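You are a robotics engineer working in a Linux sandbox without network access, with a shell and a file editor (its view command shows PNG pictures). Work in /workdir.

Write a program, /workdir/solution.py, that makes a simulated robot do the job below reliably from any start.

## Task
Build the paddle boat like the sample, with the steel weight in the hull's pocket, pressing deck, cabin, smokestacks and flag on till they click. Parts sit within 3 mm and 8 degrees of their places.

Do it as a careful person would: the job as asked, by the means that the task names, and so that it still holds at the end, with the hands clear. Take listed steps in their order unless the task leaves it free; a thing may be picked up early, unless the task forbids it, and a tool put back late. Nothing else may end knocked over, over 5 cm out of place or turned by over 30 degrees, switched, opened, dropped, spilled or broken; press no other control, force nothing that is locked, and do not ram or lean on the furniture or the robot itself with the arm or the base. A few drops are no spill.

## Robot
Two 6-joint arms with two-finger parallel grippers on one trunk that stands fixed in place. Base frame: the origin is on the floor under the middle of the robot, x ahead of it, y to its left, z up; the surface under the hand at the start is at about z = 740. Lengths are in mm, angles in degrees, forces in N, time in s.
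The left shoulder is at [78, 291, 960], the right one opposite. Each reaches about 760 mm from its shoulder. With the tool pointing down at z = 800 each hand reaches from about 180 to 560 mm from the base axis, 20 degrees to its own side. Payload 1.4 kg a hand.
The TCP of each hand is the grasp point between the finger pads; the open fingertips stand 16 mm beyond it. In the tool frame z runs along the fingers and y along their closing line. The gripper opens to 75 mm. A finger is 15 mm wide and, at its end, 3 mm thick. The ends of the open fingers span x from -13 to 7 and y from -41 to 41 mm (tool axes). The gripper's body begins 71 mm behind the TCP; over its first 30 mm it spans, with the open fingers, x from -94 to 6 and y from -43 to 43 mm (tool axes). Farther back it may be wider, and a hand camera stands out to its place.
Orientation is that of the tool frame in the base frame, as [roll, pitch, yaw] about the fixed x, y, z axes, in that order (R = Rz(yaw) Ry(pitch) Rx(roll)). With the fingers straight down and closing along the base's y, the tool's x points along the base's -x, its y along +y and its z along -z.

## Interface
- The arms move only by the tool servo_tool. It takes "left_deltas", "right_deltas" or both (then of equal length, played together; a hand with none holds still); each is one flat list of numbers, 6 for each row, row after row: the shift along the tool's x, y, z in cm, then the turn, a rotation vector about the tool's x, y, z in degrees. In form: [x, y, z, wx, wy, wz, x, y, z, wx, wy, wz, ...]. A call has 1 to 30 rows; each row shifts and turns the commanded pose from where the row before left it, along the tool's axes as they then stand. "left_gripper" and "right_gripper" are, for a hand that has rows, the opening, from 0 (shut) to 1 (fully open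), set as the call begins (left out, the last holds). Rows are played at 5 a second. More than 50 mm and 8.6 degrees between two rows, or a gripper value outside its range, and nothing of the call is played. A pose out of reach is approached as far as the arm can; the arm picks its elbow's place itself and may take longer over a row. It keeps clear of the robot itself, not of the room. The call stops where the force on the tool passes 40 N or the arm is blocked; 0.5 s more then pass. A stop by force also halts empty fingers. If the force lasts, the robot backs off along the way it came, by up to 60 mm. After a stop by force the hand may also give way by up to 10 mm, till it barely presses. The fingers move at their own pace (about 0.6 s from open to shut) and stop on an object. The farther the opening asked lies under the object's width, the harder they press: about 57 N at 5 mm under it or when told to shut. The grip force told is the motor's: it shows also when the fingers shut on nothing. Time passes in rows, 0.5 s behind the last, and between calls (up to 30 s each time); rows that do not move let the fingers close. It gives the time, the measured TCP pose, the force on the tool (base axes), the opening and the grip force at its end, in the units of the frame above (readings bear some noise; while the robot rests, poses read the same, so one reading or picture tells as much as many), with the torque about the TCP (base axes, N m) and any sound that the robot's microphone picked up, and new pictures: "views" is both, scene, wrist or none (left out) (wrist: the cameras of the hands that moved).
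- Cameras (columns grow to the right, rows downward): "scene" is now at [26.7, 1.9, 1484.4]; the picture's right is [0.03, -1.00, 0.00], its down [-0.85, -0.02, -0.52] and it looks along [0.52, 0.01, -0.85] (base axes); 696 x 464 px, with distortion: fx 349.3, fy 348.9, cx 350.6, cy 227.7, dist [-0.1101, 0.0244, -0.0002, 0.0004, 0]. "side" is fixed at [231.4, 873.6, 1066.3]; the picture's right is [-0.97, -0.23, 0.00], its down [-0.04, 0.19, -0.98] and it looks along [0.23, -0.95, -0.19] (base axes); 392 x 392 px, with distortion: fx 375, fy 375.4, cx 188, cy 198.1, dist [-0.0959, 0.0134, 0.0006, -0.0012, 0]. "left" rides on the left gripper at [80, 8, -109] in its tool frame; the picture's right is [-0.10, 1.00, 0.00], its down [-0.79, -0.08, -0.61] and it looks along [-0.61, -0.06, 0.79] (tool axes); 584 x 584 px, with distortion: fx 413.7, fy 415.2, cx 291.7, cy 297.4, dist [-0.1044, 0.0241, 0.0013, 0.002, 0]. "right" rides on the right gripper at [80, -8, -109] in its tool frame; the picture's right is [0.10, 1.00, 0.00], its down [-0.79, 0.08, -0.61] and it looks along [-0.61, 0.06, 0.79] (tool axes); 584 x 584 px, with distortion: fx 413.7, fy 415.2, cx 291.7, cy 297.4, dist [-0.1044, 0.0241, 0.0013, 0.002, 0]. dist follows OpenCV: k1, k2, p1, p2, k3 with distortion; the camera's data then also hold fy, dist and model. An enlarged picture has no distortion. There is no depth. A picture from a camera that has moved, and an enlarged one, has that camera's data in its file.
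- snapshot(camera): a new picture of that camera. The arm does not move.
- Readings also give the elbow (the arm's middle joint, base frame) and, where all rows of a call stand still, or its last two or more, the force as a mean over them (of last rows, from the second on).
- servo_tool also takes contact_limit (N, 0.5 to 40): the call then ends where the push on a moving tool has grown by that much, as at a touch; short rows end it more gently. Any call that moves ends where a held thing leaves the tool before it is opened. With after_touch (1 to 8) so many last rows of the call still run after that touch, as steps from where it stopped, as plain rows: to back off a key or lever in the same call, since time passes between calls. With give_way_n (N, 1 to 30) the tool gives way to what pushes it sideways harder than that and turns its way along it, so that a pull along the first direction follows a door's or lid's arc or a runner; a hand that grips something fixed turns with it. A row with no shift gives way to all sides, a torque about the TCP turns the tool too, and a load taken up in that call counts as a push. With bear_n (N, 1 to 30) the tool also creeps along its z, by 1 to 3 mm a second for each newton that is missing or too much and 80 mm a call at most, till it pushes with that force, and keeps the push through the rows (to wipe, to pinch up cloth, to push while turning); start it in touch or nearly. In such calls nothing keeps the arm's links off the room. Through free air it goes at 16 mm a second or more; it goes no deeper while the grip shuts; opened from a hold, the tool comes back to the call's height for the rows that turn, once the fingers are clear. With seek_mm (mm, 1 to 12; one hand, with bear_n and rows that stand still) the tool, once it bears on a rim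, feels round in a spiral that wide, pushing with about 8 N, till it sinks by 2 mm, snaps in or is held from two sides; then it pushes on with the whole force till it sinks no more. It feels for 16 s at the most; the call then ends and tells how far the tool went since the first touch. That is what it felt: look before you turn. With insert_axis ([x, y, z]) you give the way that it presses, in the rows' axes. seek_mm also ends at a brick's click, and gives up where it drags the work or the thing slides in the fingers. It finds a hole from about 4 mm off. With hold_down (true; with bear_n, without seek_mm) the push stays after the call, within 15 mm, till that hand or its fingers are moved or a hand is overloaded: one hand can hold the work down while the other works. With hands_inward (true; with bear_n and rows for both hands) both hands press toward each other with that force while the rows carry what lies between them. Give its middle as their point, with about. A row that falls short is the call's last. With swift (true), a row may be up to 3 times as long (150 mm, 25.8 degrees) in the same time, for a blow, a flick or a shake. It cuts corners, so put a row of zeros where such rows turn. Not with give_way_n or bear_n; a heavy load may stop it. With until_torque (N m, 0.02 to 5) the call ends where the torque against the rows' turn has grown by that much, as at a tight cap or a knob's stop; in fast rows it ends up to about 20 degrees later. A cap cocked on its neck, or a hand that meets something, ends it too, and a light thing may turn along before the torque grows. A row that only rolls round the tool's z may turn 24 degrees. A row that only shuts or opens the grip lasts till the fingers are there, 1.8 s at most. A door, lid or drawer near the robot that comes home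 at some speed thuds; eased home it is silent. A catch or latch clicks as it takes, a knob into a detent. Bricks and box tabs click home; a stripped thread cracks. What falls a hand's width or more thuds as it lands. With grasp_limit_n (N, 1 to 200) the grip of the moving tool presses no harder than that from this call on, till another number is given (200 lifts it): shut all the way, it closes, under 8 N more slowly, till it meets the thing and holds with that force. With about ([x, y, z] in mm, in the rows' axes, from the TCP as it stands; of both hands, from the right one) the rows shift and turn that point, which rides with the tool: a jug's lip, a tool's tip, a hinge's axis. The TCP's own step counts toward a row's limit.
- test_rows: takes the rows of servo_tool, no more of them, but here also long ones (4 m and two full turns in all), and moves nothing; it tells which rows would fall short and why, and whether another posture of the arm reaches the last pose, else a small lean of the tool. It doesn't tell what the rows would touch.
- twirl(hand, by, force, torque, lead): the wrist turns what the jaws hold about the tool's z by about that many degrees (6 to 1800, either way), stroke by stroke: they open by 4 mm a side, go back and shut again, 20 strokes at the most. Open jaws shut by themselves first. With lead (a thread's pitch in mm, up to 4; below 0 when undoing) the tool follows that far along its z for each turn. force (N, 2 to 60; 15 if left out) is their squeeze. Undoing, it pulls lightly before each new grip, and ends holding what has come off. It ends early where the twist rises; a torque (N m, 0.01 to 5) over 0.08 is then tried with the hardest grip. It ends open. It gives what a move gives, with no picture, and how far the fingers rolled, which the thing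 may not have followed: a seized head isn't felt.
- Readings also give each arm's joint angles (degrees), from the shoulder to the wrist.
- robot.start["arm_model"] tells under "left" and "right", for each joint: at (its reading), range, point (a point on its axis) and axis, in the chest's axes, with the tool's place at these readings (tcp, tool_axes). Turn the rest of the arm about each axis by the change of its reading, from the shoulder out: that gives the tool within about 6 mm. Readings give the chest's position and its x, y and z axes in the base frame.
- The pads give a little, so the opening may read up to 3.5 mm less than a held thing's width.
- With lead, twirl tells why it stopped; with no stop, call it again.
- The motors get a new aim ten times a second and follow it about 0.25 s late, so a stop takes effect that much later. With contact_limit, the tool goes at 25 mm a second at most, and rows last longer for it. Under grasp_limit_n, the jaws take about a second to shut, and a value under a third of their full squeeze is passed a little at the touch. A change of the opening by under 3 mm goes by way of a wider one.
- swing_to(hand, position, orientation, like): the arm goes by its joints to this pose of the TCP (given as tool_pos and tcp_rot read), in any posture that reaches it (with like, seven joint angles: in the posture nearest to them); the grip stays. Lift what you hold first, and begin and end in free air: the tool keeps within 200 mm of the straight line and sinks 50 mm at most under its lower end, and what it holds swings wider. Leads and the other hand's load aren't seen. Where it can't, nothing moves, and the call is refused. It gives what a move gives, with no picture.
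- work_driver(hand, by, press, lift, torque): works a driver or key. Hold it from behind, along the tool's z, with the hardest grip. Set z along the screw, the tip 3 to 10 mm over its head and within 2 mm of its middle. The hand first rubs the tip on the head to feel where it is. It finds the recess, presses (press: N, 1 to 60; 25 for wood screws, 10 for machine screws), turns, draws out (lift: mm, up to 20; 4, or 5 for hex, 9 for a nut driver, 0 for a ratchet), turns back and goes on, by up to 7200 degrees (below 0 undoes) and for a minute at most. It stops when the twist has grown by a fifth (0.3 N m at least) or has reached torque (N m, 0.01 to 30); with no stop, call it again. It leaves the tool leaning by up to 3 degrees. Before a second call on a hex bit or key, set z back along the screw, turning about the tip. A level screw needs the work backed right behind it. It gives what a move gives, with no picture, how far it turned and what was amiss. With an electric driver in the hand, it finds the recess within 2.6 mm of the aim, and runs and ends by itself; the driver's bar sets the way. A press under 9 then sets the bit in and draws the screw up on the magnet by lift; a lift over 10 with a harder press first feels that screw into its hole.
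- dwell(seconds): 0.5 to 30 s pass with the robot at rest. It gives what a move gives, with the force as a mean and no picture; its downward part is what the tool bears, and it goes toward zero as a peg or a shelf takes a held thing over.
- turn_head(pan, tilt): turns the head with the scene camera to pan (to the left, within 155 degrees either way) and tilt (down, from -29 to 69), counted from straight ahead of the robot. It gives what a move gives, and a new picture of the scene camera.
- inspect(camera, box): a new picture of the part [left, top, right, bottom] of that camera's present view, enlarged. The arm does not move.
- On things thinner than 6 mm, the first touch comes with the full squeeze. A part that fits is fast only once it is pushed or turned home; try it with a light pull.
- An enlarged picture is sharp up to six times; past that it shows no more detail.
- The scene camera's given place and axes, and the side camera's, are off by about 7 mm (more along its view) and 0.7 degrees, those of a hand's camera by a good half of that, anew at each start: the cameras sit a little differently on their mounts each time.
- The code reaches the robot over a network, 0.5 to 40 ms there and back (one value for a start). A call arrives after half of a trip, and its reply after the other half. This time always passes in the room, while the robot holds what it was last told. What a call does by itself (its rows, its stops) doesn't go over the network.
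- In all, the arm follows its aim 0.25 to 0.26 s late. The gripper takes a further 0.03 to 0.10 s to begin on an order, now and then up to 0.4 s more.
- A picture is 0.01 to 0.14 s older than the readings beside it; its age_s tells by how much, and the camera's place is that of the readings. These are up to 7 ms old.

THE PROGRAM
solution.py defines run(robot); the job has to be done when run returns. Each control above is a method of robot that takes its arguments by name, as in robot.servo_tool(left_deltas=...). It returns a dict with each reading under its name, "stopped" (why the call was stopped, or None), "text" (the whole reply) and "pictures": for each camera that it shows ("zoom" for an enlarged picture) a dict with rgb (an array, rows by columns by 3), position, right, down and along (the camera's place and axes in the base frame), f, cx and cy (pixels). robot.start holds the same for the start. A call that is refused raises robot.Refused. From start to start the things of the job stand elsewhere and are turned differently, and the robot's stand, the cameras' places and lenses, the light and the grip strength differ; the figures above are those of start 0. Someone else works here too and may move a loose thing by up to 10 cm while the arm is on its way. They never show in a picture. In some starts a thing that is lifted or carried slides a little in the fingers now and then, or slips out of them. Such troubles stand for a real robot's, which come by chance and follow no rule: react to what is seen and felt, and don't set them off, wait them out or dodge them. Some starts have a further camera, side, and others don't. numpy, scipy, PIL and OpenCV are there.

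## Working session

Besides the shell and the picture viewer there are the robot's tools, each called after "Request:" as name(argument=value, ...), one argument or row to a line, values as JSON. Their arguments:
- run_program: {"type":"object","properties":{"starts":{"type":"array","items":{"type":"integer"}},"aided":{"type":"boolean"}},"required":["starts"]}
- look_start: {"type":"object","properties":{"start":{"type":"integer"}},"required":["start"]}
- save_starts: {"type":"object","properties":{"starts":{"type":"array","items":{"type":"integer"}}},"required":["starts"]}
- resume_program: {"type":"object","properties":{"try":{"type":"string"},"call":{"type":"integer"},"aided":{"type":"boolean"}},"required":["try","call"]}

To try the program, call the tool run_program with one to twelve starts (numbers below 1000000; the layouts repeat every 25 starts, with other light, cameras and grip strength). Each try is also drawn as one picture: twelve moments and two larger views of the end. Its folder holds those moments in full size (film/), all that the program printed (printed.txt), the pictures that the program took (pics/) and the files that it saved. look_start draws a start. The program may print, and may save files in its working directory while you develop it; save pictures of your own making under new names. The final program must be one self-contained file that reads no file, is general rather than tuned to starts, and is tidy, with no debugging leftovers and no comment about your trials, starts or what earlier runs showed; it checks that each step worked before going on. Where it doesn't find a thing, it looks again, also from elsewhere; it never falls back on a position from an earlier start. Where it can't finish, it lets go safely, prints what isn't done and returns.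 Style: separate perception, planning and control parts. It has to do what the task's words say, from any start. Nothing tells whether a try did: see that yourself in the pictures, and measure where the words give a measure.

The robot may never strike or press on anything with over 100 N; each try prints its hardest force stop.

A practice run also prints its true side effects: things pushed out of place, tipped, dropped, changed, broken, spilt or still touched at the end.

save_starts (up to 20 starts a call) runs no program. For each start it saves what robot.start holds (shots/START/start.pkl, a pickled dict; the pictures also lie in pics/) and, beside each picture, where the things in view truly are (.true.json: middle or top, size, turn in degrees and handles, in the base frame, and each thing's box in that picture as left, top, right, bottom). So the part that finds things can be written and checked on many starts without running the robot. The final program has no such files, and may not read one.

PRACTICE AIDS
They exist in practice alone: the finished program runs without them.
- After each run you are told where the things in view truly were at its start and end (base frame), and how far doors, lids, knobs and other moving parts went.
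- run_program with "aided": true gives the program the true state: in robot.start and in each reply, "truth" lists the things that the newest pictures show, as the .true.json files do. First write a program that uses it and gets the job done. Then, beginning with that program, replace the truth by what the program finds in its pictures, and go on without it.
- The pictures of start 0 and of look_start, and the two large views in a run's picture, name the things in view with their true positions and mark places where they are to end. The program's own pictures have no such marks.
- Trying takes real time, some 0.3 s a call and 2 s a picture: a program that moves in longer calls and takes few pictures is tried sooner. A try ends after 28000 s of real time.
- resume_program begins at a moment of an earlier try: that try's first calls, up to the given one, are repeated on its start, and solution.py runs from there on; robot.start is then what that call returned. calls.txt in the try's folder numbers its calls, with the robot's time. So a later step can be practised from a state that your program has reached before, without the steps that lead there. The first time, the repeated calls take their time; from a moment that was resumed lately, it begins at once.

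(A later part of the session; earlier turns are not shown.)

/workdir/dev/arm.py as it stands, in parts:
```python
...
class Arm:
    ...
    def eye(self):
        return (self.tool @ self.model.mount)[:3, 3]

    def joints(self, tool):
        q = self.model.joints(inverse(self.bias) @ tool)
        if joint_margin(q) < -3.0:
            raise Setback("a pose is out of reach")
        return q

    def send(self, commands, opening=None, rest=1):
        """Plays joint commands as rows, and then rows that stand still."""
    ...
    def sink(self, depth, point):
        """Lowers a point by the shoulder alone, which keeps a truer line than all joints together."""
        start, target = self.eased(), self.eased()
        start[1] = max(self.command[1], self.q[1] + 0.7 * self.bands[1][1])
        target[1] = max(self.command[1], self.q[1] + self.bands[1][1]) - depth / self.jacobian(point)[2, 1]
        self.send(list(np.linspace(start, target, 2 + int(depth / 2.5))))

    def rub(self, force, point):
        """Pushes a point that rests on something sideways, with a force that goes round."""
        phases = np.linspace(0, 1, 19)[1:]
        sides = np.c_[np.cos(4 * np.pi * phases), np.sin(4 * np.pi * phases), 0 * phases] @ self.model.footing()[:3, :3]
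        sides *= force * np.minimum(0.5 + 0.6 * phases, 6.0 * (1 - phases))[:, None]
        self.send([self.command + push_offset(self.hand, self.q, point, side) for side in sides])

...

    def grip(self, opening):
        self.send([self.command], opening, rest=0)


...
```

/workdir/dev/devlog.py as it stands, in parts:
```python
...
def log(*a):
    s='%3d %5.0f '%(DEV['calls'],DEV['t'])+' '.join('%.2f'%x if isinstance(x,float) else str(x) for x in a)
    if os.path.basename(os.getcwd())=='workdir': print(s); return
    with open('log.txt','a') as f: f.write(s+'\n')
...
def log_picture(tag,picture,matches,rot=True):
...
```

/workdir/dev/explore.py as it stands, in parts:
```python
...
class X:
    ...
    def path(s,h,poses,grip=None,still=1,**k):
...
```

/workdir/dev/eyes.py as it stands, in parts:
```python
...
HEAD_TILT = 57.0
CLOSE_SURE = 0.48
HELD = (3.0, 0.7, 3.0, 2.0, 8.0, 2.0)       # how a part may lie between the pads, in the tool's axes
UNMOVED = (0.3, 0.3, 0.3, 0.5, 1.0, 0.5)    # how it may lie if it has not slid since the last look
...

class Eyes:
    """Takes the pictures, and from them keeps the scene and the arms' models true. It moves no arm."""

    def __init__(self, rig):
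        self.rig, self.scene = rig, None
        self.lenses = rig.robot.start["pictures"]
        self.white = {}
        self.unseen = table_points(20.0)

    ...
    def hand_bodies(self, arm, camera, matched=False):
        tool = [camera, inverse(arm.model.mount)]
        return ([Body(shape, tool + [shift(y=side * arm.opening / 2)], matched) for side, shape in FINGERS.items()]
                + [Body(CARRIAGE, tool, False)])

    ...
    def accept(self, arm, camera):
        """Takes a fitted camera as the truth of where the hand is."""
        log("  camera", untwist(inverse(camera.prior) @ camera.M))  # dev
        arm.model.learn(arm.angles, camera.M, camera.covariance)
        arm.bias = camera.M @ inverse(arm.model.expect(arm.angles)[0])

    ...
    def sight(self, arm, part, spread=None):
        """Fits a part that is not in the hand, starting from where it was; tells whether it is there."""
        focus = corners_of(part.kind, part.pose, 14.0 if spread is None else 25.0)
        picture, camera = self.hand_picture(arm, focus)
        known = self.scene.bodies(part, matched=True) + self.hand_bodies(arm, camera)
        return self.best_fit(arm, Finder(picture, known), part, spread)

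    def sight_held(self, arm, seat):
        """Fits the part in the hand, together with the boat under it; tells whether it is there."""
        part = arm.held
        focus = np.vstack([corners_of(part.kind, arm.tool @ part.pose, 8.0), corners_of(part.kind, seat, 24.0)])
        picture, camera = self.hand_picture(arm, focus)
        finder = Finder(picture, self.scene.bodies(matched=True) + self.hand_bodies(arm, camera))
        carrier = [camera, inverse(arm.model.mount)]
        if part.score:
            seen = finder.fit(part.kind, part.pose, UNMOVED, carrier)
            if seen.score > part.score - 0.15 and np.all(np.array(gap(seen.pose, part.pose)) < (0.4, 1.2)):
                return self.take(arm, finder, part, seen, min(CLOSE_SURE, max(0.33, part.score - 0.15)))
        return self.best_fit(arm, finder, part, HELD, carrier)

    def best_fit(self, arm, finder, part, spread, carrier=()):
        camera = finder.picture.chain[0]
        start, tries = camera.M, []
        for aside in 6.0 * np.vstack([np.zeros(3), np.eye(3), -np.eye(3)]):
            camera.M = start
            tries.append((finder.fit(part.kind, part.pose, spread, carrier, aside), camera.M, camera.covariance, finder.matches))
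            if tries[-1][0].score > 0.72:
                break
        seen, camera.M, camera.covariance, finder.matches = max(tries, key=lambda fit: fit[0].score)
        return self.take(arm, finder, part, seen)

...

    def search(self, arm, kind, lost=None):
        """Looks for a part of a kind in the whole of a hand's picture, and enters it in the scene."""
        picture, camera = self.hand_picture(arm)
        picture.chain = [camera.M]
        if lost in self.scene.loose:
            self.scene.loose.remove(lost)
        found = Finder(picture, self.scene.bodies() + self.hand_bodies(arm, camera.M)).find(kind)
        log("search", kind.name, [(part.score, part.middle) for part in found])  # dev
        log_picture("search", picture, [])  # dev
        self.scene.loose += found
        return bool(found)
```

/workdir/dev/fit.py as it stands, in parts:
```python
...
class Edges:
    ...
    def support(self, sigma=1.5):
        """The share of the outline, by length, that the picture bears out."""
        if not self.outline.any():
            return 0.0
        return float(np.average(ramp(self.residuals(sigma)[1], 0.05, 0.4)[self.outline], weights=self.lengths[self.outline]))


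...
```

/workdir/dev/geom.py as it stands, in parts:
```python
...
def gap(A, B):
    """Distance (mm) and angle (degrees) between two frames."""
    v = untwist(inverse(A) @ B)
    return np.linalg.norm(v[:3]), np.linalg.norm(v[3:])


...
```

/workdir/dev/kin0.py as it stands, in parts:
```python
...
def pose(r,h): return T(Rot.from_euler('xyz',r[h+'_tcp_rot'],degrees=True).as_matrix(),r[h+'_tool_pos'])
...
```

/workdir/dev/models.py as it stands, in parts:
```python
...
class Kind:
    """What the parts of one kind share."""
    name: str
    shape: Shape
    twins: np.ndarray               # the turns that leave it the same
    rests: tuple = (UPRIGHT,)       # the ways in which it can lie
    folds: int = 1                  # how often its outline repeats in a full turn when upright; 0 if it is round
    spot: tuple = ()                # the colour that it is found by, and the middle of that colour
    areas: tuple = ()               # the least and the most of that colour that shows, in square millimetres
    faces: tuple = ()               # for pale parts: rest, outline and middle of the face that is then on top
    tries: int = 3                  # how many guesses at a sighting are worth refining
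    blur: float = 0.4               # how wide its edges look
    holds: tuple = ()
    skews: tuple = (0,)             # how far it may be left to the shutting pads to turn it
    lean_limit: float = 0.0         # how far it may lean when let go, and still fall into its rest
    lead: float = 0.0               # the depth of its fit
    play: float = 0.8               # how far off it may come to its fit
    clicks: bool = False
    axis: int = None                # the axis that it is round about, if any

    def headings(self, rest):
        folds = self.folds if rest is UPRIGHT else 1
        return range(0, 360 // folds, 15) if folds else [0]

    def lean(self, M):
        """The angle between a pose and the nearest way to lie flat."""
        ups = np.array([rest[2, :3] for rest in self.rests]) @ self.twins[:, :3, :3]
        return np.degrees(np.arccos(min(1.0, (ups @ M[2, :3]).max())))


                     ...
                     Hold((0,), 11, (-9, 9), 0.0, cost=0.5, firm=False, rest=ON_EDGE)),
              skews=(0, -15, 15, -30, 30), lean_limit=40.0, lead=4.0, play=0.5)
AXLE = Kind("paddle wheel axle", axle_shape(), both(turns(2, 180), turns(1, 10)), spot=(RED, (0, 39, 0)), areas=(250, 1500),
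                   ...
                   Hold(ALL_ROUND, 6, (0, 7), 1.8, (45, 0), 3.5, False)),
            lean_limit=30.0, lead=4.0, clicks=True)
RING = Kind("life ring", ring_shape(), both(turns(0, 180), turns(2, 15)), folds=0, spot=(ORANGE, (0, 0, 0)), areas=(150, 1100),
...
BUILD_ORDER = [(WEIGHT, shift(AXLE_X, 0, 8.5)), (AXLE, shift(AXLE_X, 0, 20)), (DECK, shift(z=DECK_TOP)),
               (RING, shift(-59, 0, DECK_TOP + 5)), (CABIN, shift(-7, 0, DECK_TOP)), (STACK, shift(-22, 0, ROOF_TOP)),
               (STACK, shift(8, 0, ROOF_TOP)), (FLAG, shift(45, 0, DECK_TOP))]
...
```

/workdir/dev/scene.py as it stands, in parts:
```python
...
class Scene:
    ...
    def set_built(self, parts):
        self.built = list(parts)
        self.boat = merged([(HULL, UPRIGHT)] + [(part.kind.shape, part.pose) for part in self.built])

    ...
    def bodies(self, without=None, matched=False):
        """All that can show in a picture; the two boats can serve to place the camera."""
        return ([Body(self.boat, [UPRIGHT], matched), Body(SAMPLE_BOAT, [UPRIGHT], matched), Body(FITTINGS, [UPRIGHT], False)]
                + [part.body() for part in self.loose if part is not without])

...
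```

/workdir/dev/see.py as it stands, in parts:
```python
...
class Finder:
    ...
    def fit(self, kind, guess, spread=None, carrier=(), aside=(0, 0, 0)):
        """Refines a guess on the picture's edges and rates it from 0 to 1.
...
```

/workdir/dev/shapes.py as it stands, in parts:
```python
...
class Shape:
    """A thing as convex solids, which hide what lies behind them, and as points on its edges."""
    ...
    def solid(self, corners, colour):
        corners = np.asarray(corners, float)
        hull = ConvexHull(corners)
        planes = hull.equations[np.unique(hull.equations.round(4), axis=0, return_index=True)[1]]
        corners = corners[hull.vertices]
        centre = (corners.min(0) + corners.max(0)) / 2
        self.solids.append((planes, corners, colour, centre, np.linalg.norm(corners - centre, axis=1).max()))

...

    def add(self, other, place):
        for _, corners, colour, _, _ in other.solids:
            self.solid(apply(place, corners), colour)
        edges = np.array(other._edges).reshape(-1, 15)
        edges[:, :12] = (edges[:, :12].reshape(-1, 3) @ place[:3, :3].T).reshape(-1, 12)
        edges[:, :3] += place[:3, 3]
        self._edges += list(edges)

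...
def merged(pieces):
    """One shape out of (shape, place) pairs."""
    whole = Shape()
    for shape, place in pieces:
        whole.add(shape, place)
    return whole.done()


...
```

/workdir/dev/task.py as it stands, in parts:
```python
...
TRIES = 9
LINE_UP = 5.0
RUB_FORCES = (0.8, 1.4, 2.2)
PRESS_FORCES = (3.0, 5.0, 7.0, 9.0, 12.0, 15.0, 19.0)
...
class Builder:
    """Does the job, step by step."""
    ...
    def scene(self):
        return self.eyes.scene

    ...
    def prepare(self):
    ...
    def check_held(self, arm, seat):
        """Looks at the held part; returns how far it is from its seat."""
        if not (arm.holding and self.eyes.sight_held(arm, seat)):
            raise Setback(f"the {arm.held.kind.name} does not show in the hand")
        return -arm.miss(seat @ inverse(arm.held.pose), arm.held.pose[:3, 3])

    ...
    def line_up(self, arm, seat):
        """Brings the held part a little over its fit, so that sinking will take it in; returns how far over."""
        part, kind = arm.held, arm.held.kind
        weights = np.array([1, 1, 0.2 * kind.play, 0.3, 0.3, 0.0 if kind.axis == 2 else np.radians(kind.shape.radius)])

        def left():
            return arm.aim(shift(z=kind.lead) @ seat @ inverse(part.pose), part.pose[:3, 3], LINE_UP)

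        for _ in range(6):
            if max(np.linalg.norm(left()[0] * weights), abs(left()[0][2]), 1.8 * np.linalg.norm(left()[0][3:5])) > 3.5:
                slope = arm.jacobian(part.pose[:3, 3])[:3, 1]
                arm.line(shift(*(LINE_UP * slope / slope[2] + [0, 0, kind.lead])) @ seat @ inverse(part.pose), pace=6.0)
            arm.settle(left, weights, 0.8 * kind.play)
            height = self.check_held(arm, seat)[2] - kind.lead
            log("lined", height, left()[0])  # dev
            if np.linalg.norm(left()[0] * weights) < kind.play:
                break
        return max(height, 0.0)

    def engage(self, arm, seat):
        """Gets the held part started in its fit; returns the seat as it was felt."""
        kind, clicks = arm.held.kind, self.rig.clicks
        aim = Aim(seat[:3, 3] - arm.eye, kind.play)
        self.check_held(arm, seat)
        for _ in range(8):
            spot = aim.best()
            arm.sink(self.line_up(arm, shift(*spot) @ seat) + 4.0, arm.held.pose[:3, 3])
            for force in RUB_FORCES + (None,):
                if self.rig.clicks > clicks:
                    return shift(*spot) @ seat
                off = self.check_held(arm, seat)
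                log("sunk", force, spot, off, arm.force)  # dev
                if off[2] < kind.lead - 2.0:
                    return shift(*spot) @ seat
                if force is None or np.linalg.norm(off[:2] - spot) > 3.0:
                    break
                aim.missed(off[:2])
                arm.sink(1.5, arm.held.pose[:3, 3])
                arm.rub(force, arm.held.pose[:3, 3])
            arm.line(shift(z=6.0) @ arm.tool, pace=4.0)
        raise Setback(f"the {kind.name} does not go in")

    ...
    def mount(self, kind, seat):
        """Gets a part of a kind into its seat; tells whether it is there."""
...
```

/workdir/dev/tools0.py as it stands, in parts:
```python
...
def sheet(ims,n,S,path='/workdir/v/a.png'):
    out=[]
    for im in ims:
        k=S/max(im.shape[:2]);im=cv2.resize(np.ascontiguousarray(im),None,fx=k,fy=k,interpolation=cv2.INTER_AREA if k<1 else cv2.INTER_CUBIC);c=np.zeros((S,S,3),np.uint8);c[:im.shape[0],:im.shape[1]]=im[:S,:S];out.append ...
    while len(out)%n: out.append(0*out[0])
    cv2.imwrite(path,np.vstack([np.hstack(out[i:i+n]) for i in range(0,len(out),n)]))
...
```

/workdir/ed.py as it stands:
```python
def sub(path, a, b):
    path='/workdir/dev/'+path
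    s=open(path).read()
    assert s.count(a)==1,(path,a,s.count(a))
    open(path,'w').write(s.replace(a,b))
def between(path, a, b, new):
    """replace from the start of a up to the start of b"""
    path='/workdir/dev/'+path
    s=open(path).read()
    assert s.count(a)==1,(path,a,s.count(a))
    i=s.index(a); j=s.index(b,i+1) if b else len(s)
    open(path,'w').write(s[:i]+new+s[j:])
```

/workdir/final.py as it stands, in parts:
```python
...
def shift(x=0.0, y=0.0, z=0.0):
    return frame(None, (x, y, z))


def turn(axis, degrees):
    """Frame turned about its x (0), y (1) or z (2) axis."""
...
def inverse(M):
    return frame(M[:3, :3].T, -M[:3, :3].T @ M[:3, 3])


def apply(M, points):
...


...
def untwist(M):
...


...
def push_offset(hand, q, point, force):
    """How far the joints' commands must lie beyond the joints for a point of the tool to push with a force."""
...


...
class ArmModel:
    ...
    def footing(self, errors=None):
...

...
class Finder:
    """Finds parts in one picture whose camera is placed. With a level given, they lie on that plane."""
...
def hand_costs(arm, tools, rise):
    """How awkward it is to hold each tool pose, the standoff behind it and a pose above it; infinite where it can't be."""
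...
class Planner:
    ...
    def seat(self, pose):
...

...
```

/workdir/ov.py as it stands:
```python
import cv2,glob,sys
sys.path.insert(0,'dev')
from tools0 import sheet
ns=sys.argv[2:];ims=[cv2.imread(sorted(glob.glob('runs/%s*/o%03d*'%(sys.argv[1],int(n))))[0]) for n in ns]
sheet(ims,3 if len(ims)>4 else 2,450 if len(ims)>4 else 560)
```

```bash
cd /workdir && grep -v -e nudge -e checkpoint runs/022_start79/log.txt | awk '$1>=79 && $1<=139' | sed -e 's/  */ /g' | cut -c1-150 | grep -v -e camera | head -60
```

```text
 79 116 sight paddle wheel axle 0.94 [ 0. -0. 0. 0. -0. 0.] [93. 97.2]
 79 116 lined 5.20 [ 0.2 1.1 -0.2 0.6 -0.4 -0. ]
 81 117 sight paddle wheel axle 0.94 [ 0. -0. 0. -0. -0. -0.] [93.7 95.4]
 81 117 sunk 0.80 [0. 0.] [-0.6 -2.1 23.3 -0.9 0.5 0. ] [0.4 0.2 1.1]
 83 120 sight paddle wheel axle 0.95 [-0. 0. -0. 0. -0. -0.] [94.2 90.3]
 83 120 lowered [ 0.4 0.3 1. -0. 0.1 0. ] [ 0.9 -1. 2.1]
 84 120 sight paddle wheel axle 0.96 [ 0. 0. -0. -0. -0. 0.] [95.1 90. ]
 87 124 sight paddle wheel axle 0.96 [-0.4 -0. -1.2 -0.1 0.1 0.2] [94.1 81.3]
 87 124 RESULT paddle wheel axle [ 0. 0.3 -0.3] 0.26 clicked False
 87 124 PLAN deck left 1.89 final False w 44 68.00 68.00 [-176.8 104.4 11.7] tilt [40.1 35. ]
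 89 128 sight deck 0.93 [ 1. 1.6 0.1 -0.3 0.2 0.1] [92.6]
 91 129 sight deck 0.95 [ 0.3 -0.3 0.1 -0. -0. 0.1] [95.4]
 92 131 settle 0 [ 0.3 0.9 -1.1 -0.1 0.2 -0.2]
 93 133 gripped 42.90 44
 96 137 sight deck 0.94 [-0. -0.2 0.4 0. -0.3 0. ] [93.7 81.3 63.3]
100 142 sight deck 0.91 [ 0.1 0.1 0.3 -1.2 -0.3 0.1] [91. 71.3 62.1]
100 142 PLAN deck left 4.75 final True w 28 52.00 52.00 [-188.6 42.1 12.1] tilt [20.2 20. ]
102 149 sight deck 0.90 [-0.1 0.8 -0.3 0.6 0. -0. ] [90.3]
104 151 sight deck 0.91 [ 0.2 0.2 -0.1 0.2 0.1 -0. ] [90.7]
105 152 settle 0 [-0.6 0.1 -0.9 -0. 0. -0.1]
106 154 gripped 27.10 28
110 166 sight deck 0.95 [ 0.8 -0. 0.1 0. 0.5 0.5] [94.5 89.6]
120 176 settle 9 [ 0.2 -0.5 -0.7 0.4 -0.3 -0. ]
121 176 sight deck 0.94 [-0.1 0.1 0.1 0. -0. -0. ] [94.4 61.8]
121 176 lined 5.64 [ 0.8 -1.5 -0.6 0.3 -0.3 -0. ]
126 181 settle 5 [ 0.3 0.2 -1.4 0.7 -0.1 0.1]
127 181 sight deck 0.90 [-0.1 0.1 0.1 0. -0.1 -0. ] [90.2 88.5]
127 181 lined 6.38 [ 0.4 1.1 -1.4 0.8 -0. 0.1]
131 185 settle 4 [0.3 0.5 0.6 0.6 0. 0.1]
132 185 sight deck 0.89 [-0.1 0. 0. 0. 0. -0. ] [88.7 91.1]
132 185 lined 4.32 [ 0.5 -0.2 0.7 0.5 0. 0.1]
133 187 >> heard: snap
134 188 lowered [ 1. -0.4 -0.5 0.1 -0.1 0.1] [ 9. -1.6 -0.8]
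136 189 sight deck 0.84 [-0. -0. -0. 0. -0. 0.] [84.5 83.6]
139 193 sight deck 0.65 [-0.1 2.4 0. 0.6 -0.2 0.1] [65. 40.4]
139 193 RESULT deck [-0.9 2.3 0.4] 0.64 clicked True
139 193 PLAN life ring left 6.29 final True w 28 52.00 44.00 [18.1 72.8 5. ] tilt [39.9 40. ]
```

```bash
cd /workdir && ls runs/022_start79 | grep -e '^o0[89]' -e '^o1[0-3]' -e '^o2[456]' | tr '\n' ' '; python ov.py 022_start79 87 139 252 259
```

```text
o081_paddle_wheel_axle.jpg o083_paddle_wheel_axle.jpg o084_paddle_wheel_axle.jpg o087_paddle_wheel_axle.jpg o089_deck.jpg o091_deck.jpg o096_deck.jpg o100_deck.jpg o102_deck.jpg o104_deck.jpg o110_deck.jpg o121_deck.jpg o127_deck.jpg o132_deck.jpg o136_deck.jpg o139_deck.jpg o240_flag.jpg o245_flag.jpg o249_flag.jpg o251_flag.jpg o253_flag.jpg o259_flag.jpg o262_flag.jpg o266_flag.jpg o268_flag.jpg Traceback (most recent call last):
  File "/workdir/ov.py", line 4, in <module>
    ns=sys.argv[2:];ims=[cv2.imread(sorted(glob.glob('runs/%s*/o%03d*'%(sys.argv[1],int(n))))[0]) for n in ns]
                                    ~~~~~~~~~~~~~~~~~~~~~~~~~~~~~~~~~~~~~~~~~~~~~~~~~~~~~~~~~^^^
IndexError: list index out of range
```

```bash
cd /workdir && python ov.py 022_start79 87 136 139 251 253 259; grep -v -e nudge -e checkpoint runs/022_start79/log.txt | awk '$1>=133 && $1<=139 || $1>=249 && $1<=266' | sed -e 's/  */ /g' | cut -c1-150
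```

```text
133 187 >> heard: snap
134 188 lowered [ 1. -0.4 -0.5 0.1 -0.1 0.1] [ 9. -1.6 -0.8]
136 189 sight deck 0.84 [-0. -0. -0. 0. -0. 0.] [84.5 83.6]
136 189 camera [-0.5 0. -0.4 0. -0.1 -0. ]
139 193 sight deck 0.65 [-0.1 2.4 0. 0.6 -0.2 0.1] [65. 40.4]
139 193 camera [-1.1 -0.2 -0.1 0.1 -0.2 -0. ]
139 193 RESULT deck [-0.9 2.3 0.4] 0.64 clicked True
139 193 PLAN life ring left 6.29 final True w 28 52.00 44.00 [18.1 72.8 5. ] tilt [39.9 40. ]
249 342 sight flag 0.86 [-0.5 -0.2 0.4 -0.4 -0.2 0.8] [81.8 82.4]
249 342 camera [ 0.2 0.1 0.2 -0. 0. -0. ]
249 342 PLAN flag right 4.26 final True w 16 40.00 40.00 [226.8 -94. 21.2] tilt [39.7 40. ]
251 347 sight flag 0.87 [-1.3 0.1 0.6 0.3 0.9 0.4] [80.8 59.4]
251 347 camera [ 0.2 -0.6 0.3 0.1 0.1 0. ]
253 348 sight flag 0.86 [ 1.7 -0.3 0.9 0.2 0. -0.8] [80.8 57.2]
253 348 camera [ 0.5 -0.2 0.4 -0. 0.1 -0. ]
255 351 settle 1 [ 0.5 -0.6 0.8 -0.1 -0.3 0.1]
256 352 gripped 14.50 16
259 357 sight flag 0.47 [-0.6 0.4 1.7 0.8 1.4 0.1] [45.7 57. ]
259 357 SETBACK the flag does not show in the hand
262 362 sight flag 0.56 [-0.7 0.5 1.5 0.8 0.8 0.1] [55.2 48. ]
262 362 camera [-0.8 0.5 0.3 -0.1 -0.1 -0. ]
266 369 sight flag 0.81 [ 0.4 -1.1 -1.2 0.1 0.2 0.1] [77.2 54.3]
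266 369 camera [ 0.1 -0.1 0.2 0.1 0. 0. ]
266 369 PLAN flag right 4.69 final True w 16 40.00 40.00 [ 72.2 -56.9 22.5] tilt [40.1 40. ]
```

View /workdir/v/a.png

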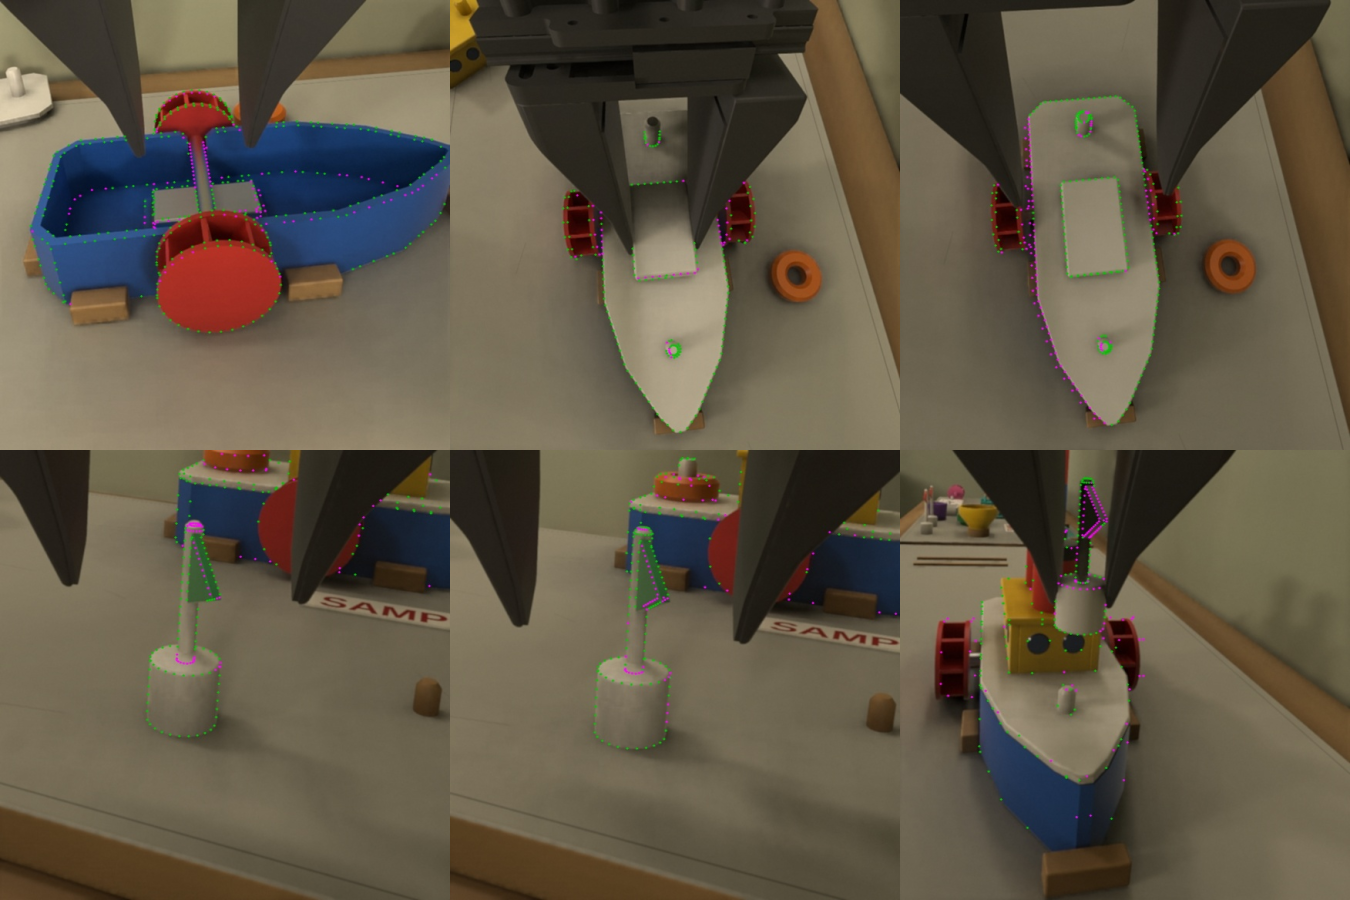

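```bash
cd /workdir && python - <<'EOF'
from ed import *
T='task.py'
sub(T,"RUB_FORCES = (0.8, 1.4, 2.2)","RUB_FORCES = (0.8, 1.3)")
sub(T,"LINE_UP = 5.0\n","")
sub(T,"part.pose[:3, 3], LINE_UP)","part.pose[:3, 3], kind.hover)")
sub(T,"(LINE_UP * slope","(kind.hover * slope")
sub(T,'''    def engage(self, arm, seat):''','''    def corner_in(self, arm, seat):
        """Starts a box in a fit without a chamfer: one corner first, which is then slid into the fit's corner."""
        part, point = arm.held, arm.held.pose[:3, 3]

        def cocked(x, y):
            corner = seat[:3, 3] + part.kind.shape.high * [x, y, -1]
            return shift(*(corner - [2.0 * x, 2.0 * y, 0])) @ turn(1, 3.5 * x) @ turn(0, -6.0 * y) @ shift(*-corner) @ seat

        x, y = min(((-1, -1), (-1, 1), (1, -1), (1, 1)),
                   key=lambda signs: hand_costs(arm, (cocked(*signs) @ inverse(part.pose))[None], 15.0)[0])
        arm.sink(self.line_up(arm, cocked(x, y)) + 4.5, point)
        log("cocked", x, y, self.check_held(arm, seat))  # dev
        arm.shove([(0, 3.0 * y, 0), (3.0 * x, 0, 0), (0, 3.0 * y, 0), (x, y, 0)], point)
        log("shoved", self.check_held(arm, seat))  # dev
        arm.push([x, y, -1.5], point, seat @ inverse(part.pose), pace=1.0)

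    def engage(self, arm, seat):''')
sub(T,'''            arm.sink(self.line_up(arm, shift(*spot) @ seat) + 4.0, arm.held.pose[:3, 3])
''','''            if kind.chamfered:
                arm.sink(self.line_up(arm, shift(*spot) @ seat) + 4.0, arm.held.pose[:3, 3])
            else:
                self.corner_in(arm, shift(*spot) @ seat)
''')
A='arm.py'
between(A,'    def rub(','    def grip(','''    def beyond(self, force, point):
        """What the commands need on top for a point of the tool to push with a force, in the hull's axes."""
        return push_offset(self.hand, self.q, point, self.model.footing()[:3, :3].T @ np.asarray(force, float))

    def shove(self, forces, point):
        """Adds one force after the other to what a point that rests on something pushes with."""
        stops = [self.command] + [self.command + self.beyond(force, point) for force in forces]
        self.send([a + min(t, 1.0) * (b - a) for a, b in zip(stops, stops[1:]) for t in (0.35, 0.7, 1.05, 1.4)])

    def rub(self, force, point):
        """Pushes a point that rests on something sideways, with a force that goes round twice."""
        phases = np.linspace(0, 1, 17)[1:]
        sizes = force * np.minimum(0.5 + 0.6 * phases, 6.0 * (1 - phases))
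        sides = np.c_[sizes * np.cos(4 * np.pi * phases), sizes * np.sin(4 * np.pi * phases), 0 * phases]
        self.send([self.command + self.beyond(side, point) for side in sides])

    def push(self, force, point, goal, pace=2.5):
        """Makes a point of the tool push with a force once it is at a goal nearby; pace is in degrees a row."""
        target = self.joints(goal) + self.slack + self.beyond(force, point)
        self.send(list(np.linspace(self.command, target, 2 + int(np.abs(target - self.command).max() / pace))[1:]))

''')
M='models.py'
sub(M,"    clicks: bool = False\n","    hover: float = 5.0              # how far over its fit it is lined up\n    chamfered: bool = True\n    clicks: bool = False\n")
sub(M,"lead=4.0, play=0.5)","lead=4.0, play=1.1, chamfered=False)")
sub(M,"lean_limit=30.0, lead=4.0, clicks=True)","lean_limit=30.0, lead=4.0, hover=9.0, clicks=True)")
sub('shapes.py','''    def add(self, other, place):
        for _, corners, colour, _, _ in other.solids:
            self.solid(apply(place, corners), colour)
        edges = np.array(other._edges).reshape(-1, 15)''','''    def add(self, other, place, edged=True):
        for _, corners, colour, _, _ in other.solids:
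            self.solid(apply(place, corners), colour)
        edges = np.array(other._edges if edged else []).reshape(-1, 15)''')
sub('shapes.py','''    """One shape out of (shape, place) pairs."""
    whole = Shape()
    for shape, place in pieces:
        whole.add(shape, place)''','''    """One shape out of pieces: each a shape, its place and, if given, whether its edges are to be matched."""
    whole = Shape()
    for piece in pieces:
        whole.add(*piece)''')
sub('scene.py',"(part.kind.shape, part.pose) for part in self.built","(part.kind.shape, part.pose, part.kind.clicks) for part in self.built")
sub('eyes.py',"CLOSE_SURE = 0.48","CLOSE_SURE, HELD_SURE = 0.48, 0.36")
between('eyes.py','''        if part.score:
            seen = finder.fit''','    def search','''        if part.score:
            seen = finder.fit(part.kind, part.pose, UNMOVED, carrier)
            if seen.score > max(part.score - 0.15, HELD_SURE) and np.all(np.array(gap(seen.pose, part.pose)) < (0.4, 1.2)):
                return self.take(arm, finder, part, seen, HELD_SURE)
        return self.take(arm, finder, part, best_fit(finder, part, HELD, carrier), HELD_SURE)

    def take(self, arm, finder, part, seen, least):
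        """Takes a sighting as the truth about a part and the hand, if it is good enough."""
        log("sight", part.kind.name, seen.score, untwist(inverse(part.pose) @ seen.pose), np.array([100 * m.support() for m in finder.matches]))  # dev
        log_picture(part.kind.name, finder.picture, finder.matches)  # dev
        if seen.score > least:
            part.pose, part.score = seen.pose, seen.score
            self.accept(arm, finder.picture.chain[0])
        return seen.score > least

''')
sub('eyes.py','''        known = self.scene.bodies(part, matched=True) + self.hand_bodies(arm, camera)
        return self.best_fit(arm, Finder(picture, known), part, spread)''','''        finder = Finder(picture, self.scene.bodies(part, matched=True) + self.hand_bodies(arm, camera))
        return self.take(arm, finder, part, best_fit(finder, part, spread), CLOSE_SURE)''')
sub('eyes.py','''class Eyes:''','''def best_fit(finder, part, spread, carrier=()):
    """Fits a part and the camera, starting from where the part was and, if need be, from around there."""
    camera = finder.picture.chain[0]
    start, tries = camera.M, []
    for aside in 6.0 * np.vstack([np.zeros(3), np.eye(3), -np.eye(3)]):
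        camera.M = start
        tries.append((finder.fit(part.kind, part.pose, spread, carrier, aside), camera.M, camera.covariance, finder.matches))
        if tries[-1][0].score > 0.72:
            break
    seen, camera.M, camera.covariance, finder.matches = max(tries, key=lambda fit: fit[0].score)
    return seen


class Eyes:''')
EOF
cat > solution.py <<'EOF'
import sys;sys.path.insert(0,'/workdir/dev')
from task import *
def run(robot):
    b=Builder(robot)
    b.prepare()
    b.mount(*BUILD_ORDER[0])
EOF
python -c "import solution"
```

```text
(no output)
```

Request:
run_program(
  starts=[80,58,76],
)

```text
start 80: the program ran to its end; ended at 82 s after 52 calls; force stops 0; side effects: none; picture: runs/023_start80/film.png
truly, at the start (base frame, mm): steel weight middle [383.0, 78.0, 757.0], turned -111.0 degrees; paddle wheel axle middle [455.0, 319.0, 769.0], turned -118.0 degrees; orange life ring middle [344.0, -87.0, 757.0], turned 146.0 degrees; white deck middle [551.0, 151.0, 764.0], turned 108.0 degrees; yellow cabin middle [571.0, -1.0, 768.0], turned -4.0 degrees; red smokestack middle [373.0, 17.0, 765.0], turned 120.0 degrees; red smokestack middle [456.0, -311.0, 765.0], turned 64.0 degrees; green flag middle [334.0, -210.0, 775.0], turned -174.0 degrees; sample boat middle [545.0, -293.0, 793.0], turned -90.0 degrees; blue hull middle [475.0, -44.0, 766.0], turned -90.0 degrees; boat work board middle [468.0, -50.0, 750.0], turned -90.0 degrees; red pennant middle [370.0, 395.0, 782.0], turned -90.0 degrees; yellow hopper middle [440.0, 398.0, 773.0], turned -90.0 degrees; red pennant middle [370.0, 458.0, 782.0], turned -90.0 degrees; sample mill middle [543.0, 439.0, 878.0], turned -90.0 degrees
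truly, at the end (base frame, mm): steel weight middle [474.0, -23.0, 761.0], turned -90.0 degrees; paddle wheel axle middle [455.0, 319.0, 769.0], turned -118.0 degrees; orange life ring middle [344.0, -87.0, 757.0], turned 146.0 degrees; white deck middle [551.0, 151.0, 764.0], turned 108.0 degrees; yellow cabin middle [571.0, -1.0, 768.0], turned -4.0 degrees; red smokestack middle [371.0, -34.0, 765.0], turned 145.0 degrees; red smokestack middle [456.0, -311.0, 765.0], turned 64.0 degrees; green flag middle [334.0, -210.0, 775.0], turned -174.0 degrees; blue hull middle [474.0, -43.0, 766.0], turned -90.0 degrees; boat work board middle [467.0, -50.0, 750.0], turned -90.0 degrees; sample boat middle [545.0, -293.0, 793.0], turned -90.0 degrees; red pennant middle [370.0, 395.0, 782.0], turned -90.0 degrees; yellow hopper middle [440.0, 398.0, 773.0], turned -90.0 degrees; sample mill middle [543.0, 439.0, 878.0], turned -90.0 degrees; red pennant middle [370.0, 458.0, 782.0], turned -90.0 degrees

start 58: the program ran to its end; ended at 89 s after 53 calls; force stops 0; side effects: none; picture: runs/023_start58/film.png
truly, at the start (base frame, mm): steel weight middle [460.0, 27.0, 757.0], turned -175.0 degrees; paddle wheel axle middle [421.0, 378.0, 770.0], turned -69.0 degrees; orange life ring middle [610.0, 56.0, 757.0], turned 174.0 degrees; white deck middle [457.0, 247.0, 764.0], turned -116.0 degrees; yellow cabin middle [598.0, 153.0, 768.0], turned 80.0 degrees; red smokestack middle [510.0, -206.0, 765.0], turned -130.0 degrees; red smokestack middle [473.0, -52.0, 765.0], turned -45.0 degrees; green flag middle [432.0, -281.0, 775.0], turned -167.0 degrees; blue hull middle [525.0, 56.0, 766.0], turned -90.0 degrees; boat work board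 middle [518.0, 50.0, 750.0], turned -90.0 degrees; sample boat middle [595.0, -193.0, 793.0], turned -90.0 degrees; red pennant middle [420.0, 495.0, 782.0], turned -90.0 degrees
truly, at the end (base frame, mm): steel weight middle [524.0, 76.0, 761.0], turned 90.0 degrees; paddle wheel axle middle [422.0, 375.0, 770.0], turned -69.0 degrees; orange life ring middle [610.0, 56.0, 757.0], turned 174.0 degrees; white deck middle [457.0, 247.0, 764.0], turned -116.0 degrees; yellow cabin middle [598.0, 153.0, 768.0], turned 80.0 degrees; red smokestack middle [510.0, -206.0, 765.0], turned -130.0 degrees; red smokestack middle [473.0, -52.0, 765.0], turned -45.0 degrees; green flag middle [432.0, -280.0, 775.0], turned -167.0 degrees; blue hull middle [524.0, 57.0, 766.0], turned -90.0 degrees; boat work board middle [517.0, 50.0, 750.0], turned -90.0 degrees; sample boat middle [595.0, -193.0, 793.0], turned -90.0 degrees; yellow hopper middle [490.0, 498.0, 773.0], turned -90.0 degrees; red pennant middle [420.0, 495.0, 782.0], turned -90.0 degrees

start 76: the program ran to its end; ended at 83 s after 55 calls; force stops 0; side effects: none; picture: runs/023_start76/film.png
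truly, at the start (base frame, mm): steel weight middle [377.0, 96.0, 753.0], turned 144.0 degrees; paddle wheel axle middle [674.0, -35.0, 758.0], turned -7.0 degrees; orange life ring middle [459.0, -395.0, 757.0], turned 172.0 degrees; white deck middle [595.0, 136.0, 764.0], turned -93.0 degrees; yellow cabin middle [669.0, 171.0, 756.0], turned -80.0 degrees; red smokestack middle [419.0, -117.0, 765.0], turned 36.0 degrees; red smokestack middle [422.0, -294.0, 765.0], turned -95.0 degrees; green flag middle [365.0, -217.0, 763.0], turned -41.0 degrees; red pennant middle [420.0, 408.0, 782.0], turned -90.0 degrees; red pennant middle [420.0, 345.0, 782.0], turned -90.0 degrees; purple pail middle [422.0, 482.0, 766.0], turned -90.0 degrees; yellow hopper middle [490.0, 348.0, 773.0], turned -90.0 degrees; green sieve middle [482.0, 443.0, 760.0], turned -90.0 degrees; white catch pan middle [430.0, 555.0, 760.0], turned -2.0 degrees; sample mill middle [593.0, 389.0, 878.0], turned -90.0 degrees; boat work board middle [518.0, -100.0, 750.0], turned -90.0 degrees
truly, at the end (base frame, mm): steel weight middle [524.0, -75.0, 761.0], turned 90.0 degrees; paddle wheel axle middle [674.0, -35.0, 758.0], turned -7.0 degrees; orange life ring middle [459.0, -395.0, 757.0], turned 172.0 degrees; white deck middle [595.0, 136.0, 764.0], turned -93.0 degrees; yellow cabin middle [669.0, 171.0, 756.0], turned -80.0 degrees; red smokestack middle [419.0, -117.0, 765.0], turned 36.0 degrees; red smokestack middle [422.0, -294.0, 765.0], turned -95.0 degrees; green flag middle [365.0, -217.0, 763.0], turned -41.0 degrees; blue hull middle [524.0, -93.0, 766.0], turned -90.0 degrees; boat work board middle [517.0, -100.0, 750.0], turned -90.0 degrees; sample boat middle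 [595.0, -343.0, 793.0], turned -90.0 degrees; red pennant middle [420.0, 345.0, 782.0], turned -90.0 degrees; red pennant middle [420.0, 408.0, 782.0], turned -90.0 degrees; yellow hopper middle [490.0, 348.0, 773.0], turned -90.0 degrees
```

```bash
cd /workdir; for s in 80 58 76; do echo "== $s"; grep -h -e PLAN -e sunk -e RESULT -e SETBACK -e "lowered" -e cocked -e shoved -e lined runs/023_start$s/log.txt | sed -e 's/  */ /g' | cut -c1-110; done
```

```text
== 80
 25 48 PLAN steel weight right 1.22 final True w 18 42.00 34.00 [-121.1 -92.5 5.5] tilt [14.9 15. ]
 40 69 lined 6.63 [ 0.3 -0.2 -1.6 0.2 0. -0.1]
 42 71 cocked -1 -1 [ 2.3 -0.1 3.7 5.6 -3.8 0.3]
 44 75 shoved [-1.5 -0.5 1.9 5.1 -3.1 0.6]
 46 77 sunk 0.80 [0. 0.] [-1.6 -0.6 0.1 0.6 -0.4 -0.1] [-4.9 -3.7 1.1]
 48 78 lowered [-1.4 -0.4 0.1 0.2 -0.2 0.4] [-6.2 -4.4 1. ]
 52 82 RESULT steel weight [-1.2 -0.4 -0.2] 0.89 clicked False
== 58
 25 49 PLAN steel weight left 1.75 final True w 18 42.00 28.00 [ 29.3 -65.5 5.5] tilt [15. 15.]
 41 74 lined 5.82 [-0.1 0. -0.8 0.2 0.2 0.3]
 43 76 cocked -1 -1 [ 1.3 0.5 4.6 5.6 -3.6 -0.2]
 45 80 shoved [-0.2 -0.8 2. 5. -3.1 0.1]
 47 85 sunk 0.80 [0. 0.] [-0.2 -0.6 0.3 -0. -0.6 0.1] [-5.2 0.8 0.4]
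 49 86 lowered [ 0. -0.6 0.3 0. 0.1 -0.1] [ 0.9 -0.1 0. ]
 53 89 RESULT steel weight [ 0.2 -0.6 -0.1] 0.17 clicked False
== 76
 26 50 PLAN steel weight right 1.75 final True w 18 42.00 34.00 [-189.2 -148.2 1.2] tilt [13.8 15. ]
 39 67 lined 4.16 [ 0.6 -0.3 0.8 0.5 -0.1 -0.2]
 41 69 cocked -1 -1 [ 0.9 1.1 3.8 5.4 -3.5 0.6]
 43 73 shoved [-2. -0.9 1.2 4.9 -2.9 0.8]
 45 75 sunk 0.80 [0. 0.] [-2. -0.7 -0.4 0.3 -0.3 0.2] [-6.8 -2.5 -0.5]
 47 77 lowered [-2. -0.6 -0.4 -0.2 -0.3 0.3] [-8. -2.6 0.4]
 51 80 lowered [-1. -0.8 -0.2 -0.3 -0.9 0.4] [-4.7 -1.3 0.9]
 55 83 RESULT steel weight [-0.7 -0.5 -0.2] 1.64 clicked False
```

```bash
cd /workdir && grep -h -e "found smokestack" -e "PLAN smokestack" runs/022_start80/log.txt runs/023_start80/log.txt | cut -c1-150; grep -h -v -e nudge runs/023_start80/log.txt | awk '$1>=25 && $1<=36' | cut -c1-130; ls runs/023_start80/ | grep '^o' | tr '\n' ' '; python ov.py 023_start80 10 28 30 35
```

```text
 12    10   found smokestack 0.84 [ -60.2 -102.1   13.5] lean 0 up 1.0
 12    10   found smokestack 0.76 [266.4 -19.3  13.5] lean 0 up 1.0
219   308 PLAN smokestack right 0.55 final True w 19 43.00 43.00 [ -60.2 -102.1   13.5] tilt [14.9 15. ]
245   342 PLAN smokestack right 0.39 final True w 19 43.00 43.00 [266.4 -19.3  13.5] tilt [14.9 15. ]
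 12     9   found smokestack 0.84 [ -60.2 -102.1   13.5] lean 0 up 1.0
 12     9   found smokestack 0.77 [266.5 -19.3  13.5] lean 0 up 1.0
 25    48 >> taken
 25    48 boats 0.93 [1302.4]
 25    48   camera [-0.8 -0.6  0.2 -0.1  0.  -0.1]
 25    48 calibrated right 3 [-0.   0.1  0.1  0.6 -0.4  3.2 -2.   2.8 -1.6  0.  -0.9 -0.1  0.  -0.  -0.   0.   0.   0. ]
 25    48 checkpoint cpu 6
 25    48 PLAN steel weight right 1.22 final True w 18 42.00 34.00 [-121.1  -92.5    5.5] tilt [14.9 15. ]
 27    54 sight steel weight 1.00 [ 1.1  0.3 -0.2  0.1 -0.1  0.1] [66.8]
 27    54   camera [ 0.1  0.4 -0.3 -0.1 -0.   0. ]
 29    55 sight steel weight 0.95 [-0.2  0.1 -0.1  0.   0.1  0. ] [58.9]
 29    55   camera [ 0.   0.2 -0.1 -0.  -0.  -0. ]
 31    58   settle 1 [-0.5  0.4 -0.   0.1  0.3 -0.6]
 32    59 gripped 17.10 18
 35    64 sight steel weight 0.95 [ 0.5  0.2  0.3 -0.1 -0.7 -0.6] [70.4 90.9]
 35    64   camera [-0.8 -0.7 -0.1  0.   0.2  0. ]
o012_survey.jpg o014_boats.jpg o014_mount.jpg o016_boats.jpg o018_boats.jpg o021_boats.jpg o021_mount.jpg o023_boats.jpg o025_boats.jpg o027_steel_weight.jpg o029_steel_weight.jpg o035_steel_weight.jpg o040_steel_weight.jpg o042_steel_weight.jpg o044_steel_weight.jpg o046_steel_weight.jpg o048_steel_weight.jpg o049_steel_weight.jpg o052_steel_weight.jpg Traceback (most recent call last):
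  File "/workdir/ov.py", line 4, in <module>
    ns=sys.argv[2:];ims=[cv2.imread(sorted(glob.glob('runs/%s*/o%03d*'%(sys.argv[1],int(n))))[0]) for n in ns]
                                    ~~~~~~~~~~~~~~~~~~~~~~~~~~~~~~~~~~~~~~~~~~~~~~~~~~~~~~~~~^^^
IndexError: list index out of range
```

```bash
cd /workdir && python - <<'EOF'
import cv2,glob,sys
sys.path.insert(0,'dev')
from tools0 import sheet
fs=sorted(glob.glob('runs/023_start80/film/*'));print(fs)
ims=[cv2.imread(f) for f in fs];print(ims[0].shape)
sheet(ims[:12],4,340)
EOF
```

```text
['runs/023_start80/film/00_0s.png', 'runs/023_start80/film/01_6s.png', 'runs/023_start80/film/02_9s.png', 'runs/023_start80/film/03_16s.png', 'runs/023_start80/film/04_22s.png', 'runs/023_start80/film/05_34s.png', 'runs/023_start80/film/06_42s.png', 'runs/023_start80/film/07_54s.png', 'runs/023_start80/film/08_59s.png', 'runs/023_start80/film/09_66s.png', 'runs/023_start80/film/10_82s.png', 'runs/023_start80/film/11_82s.png']
(400, 640, 3)
```

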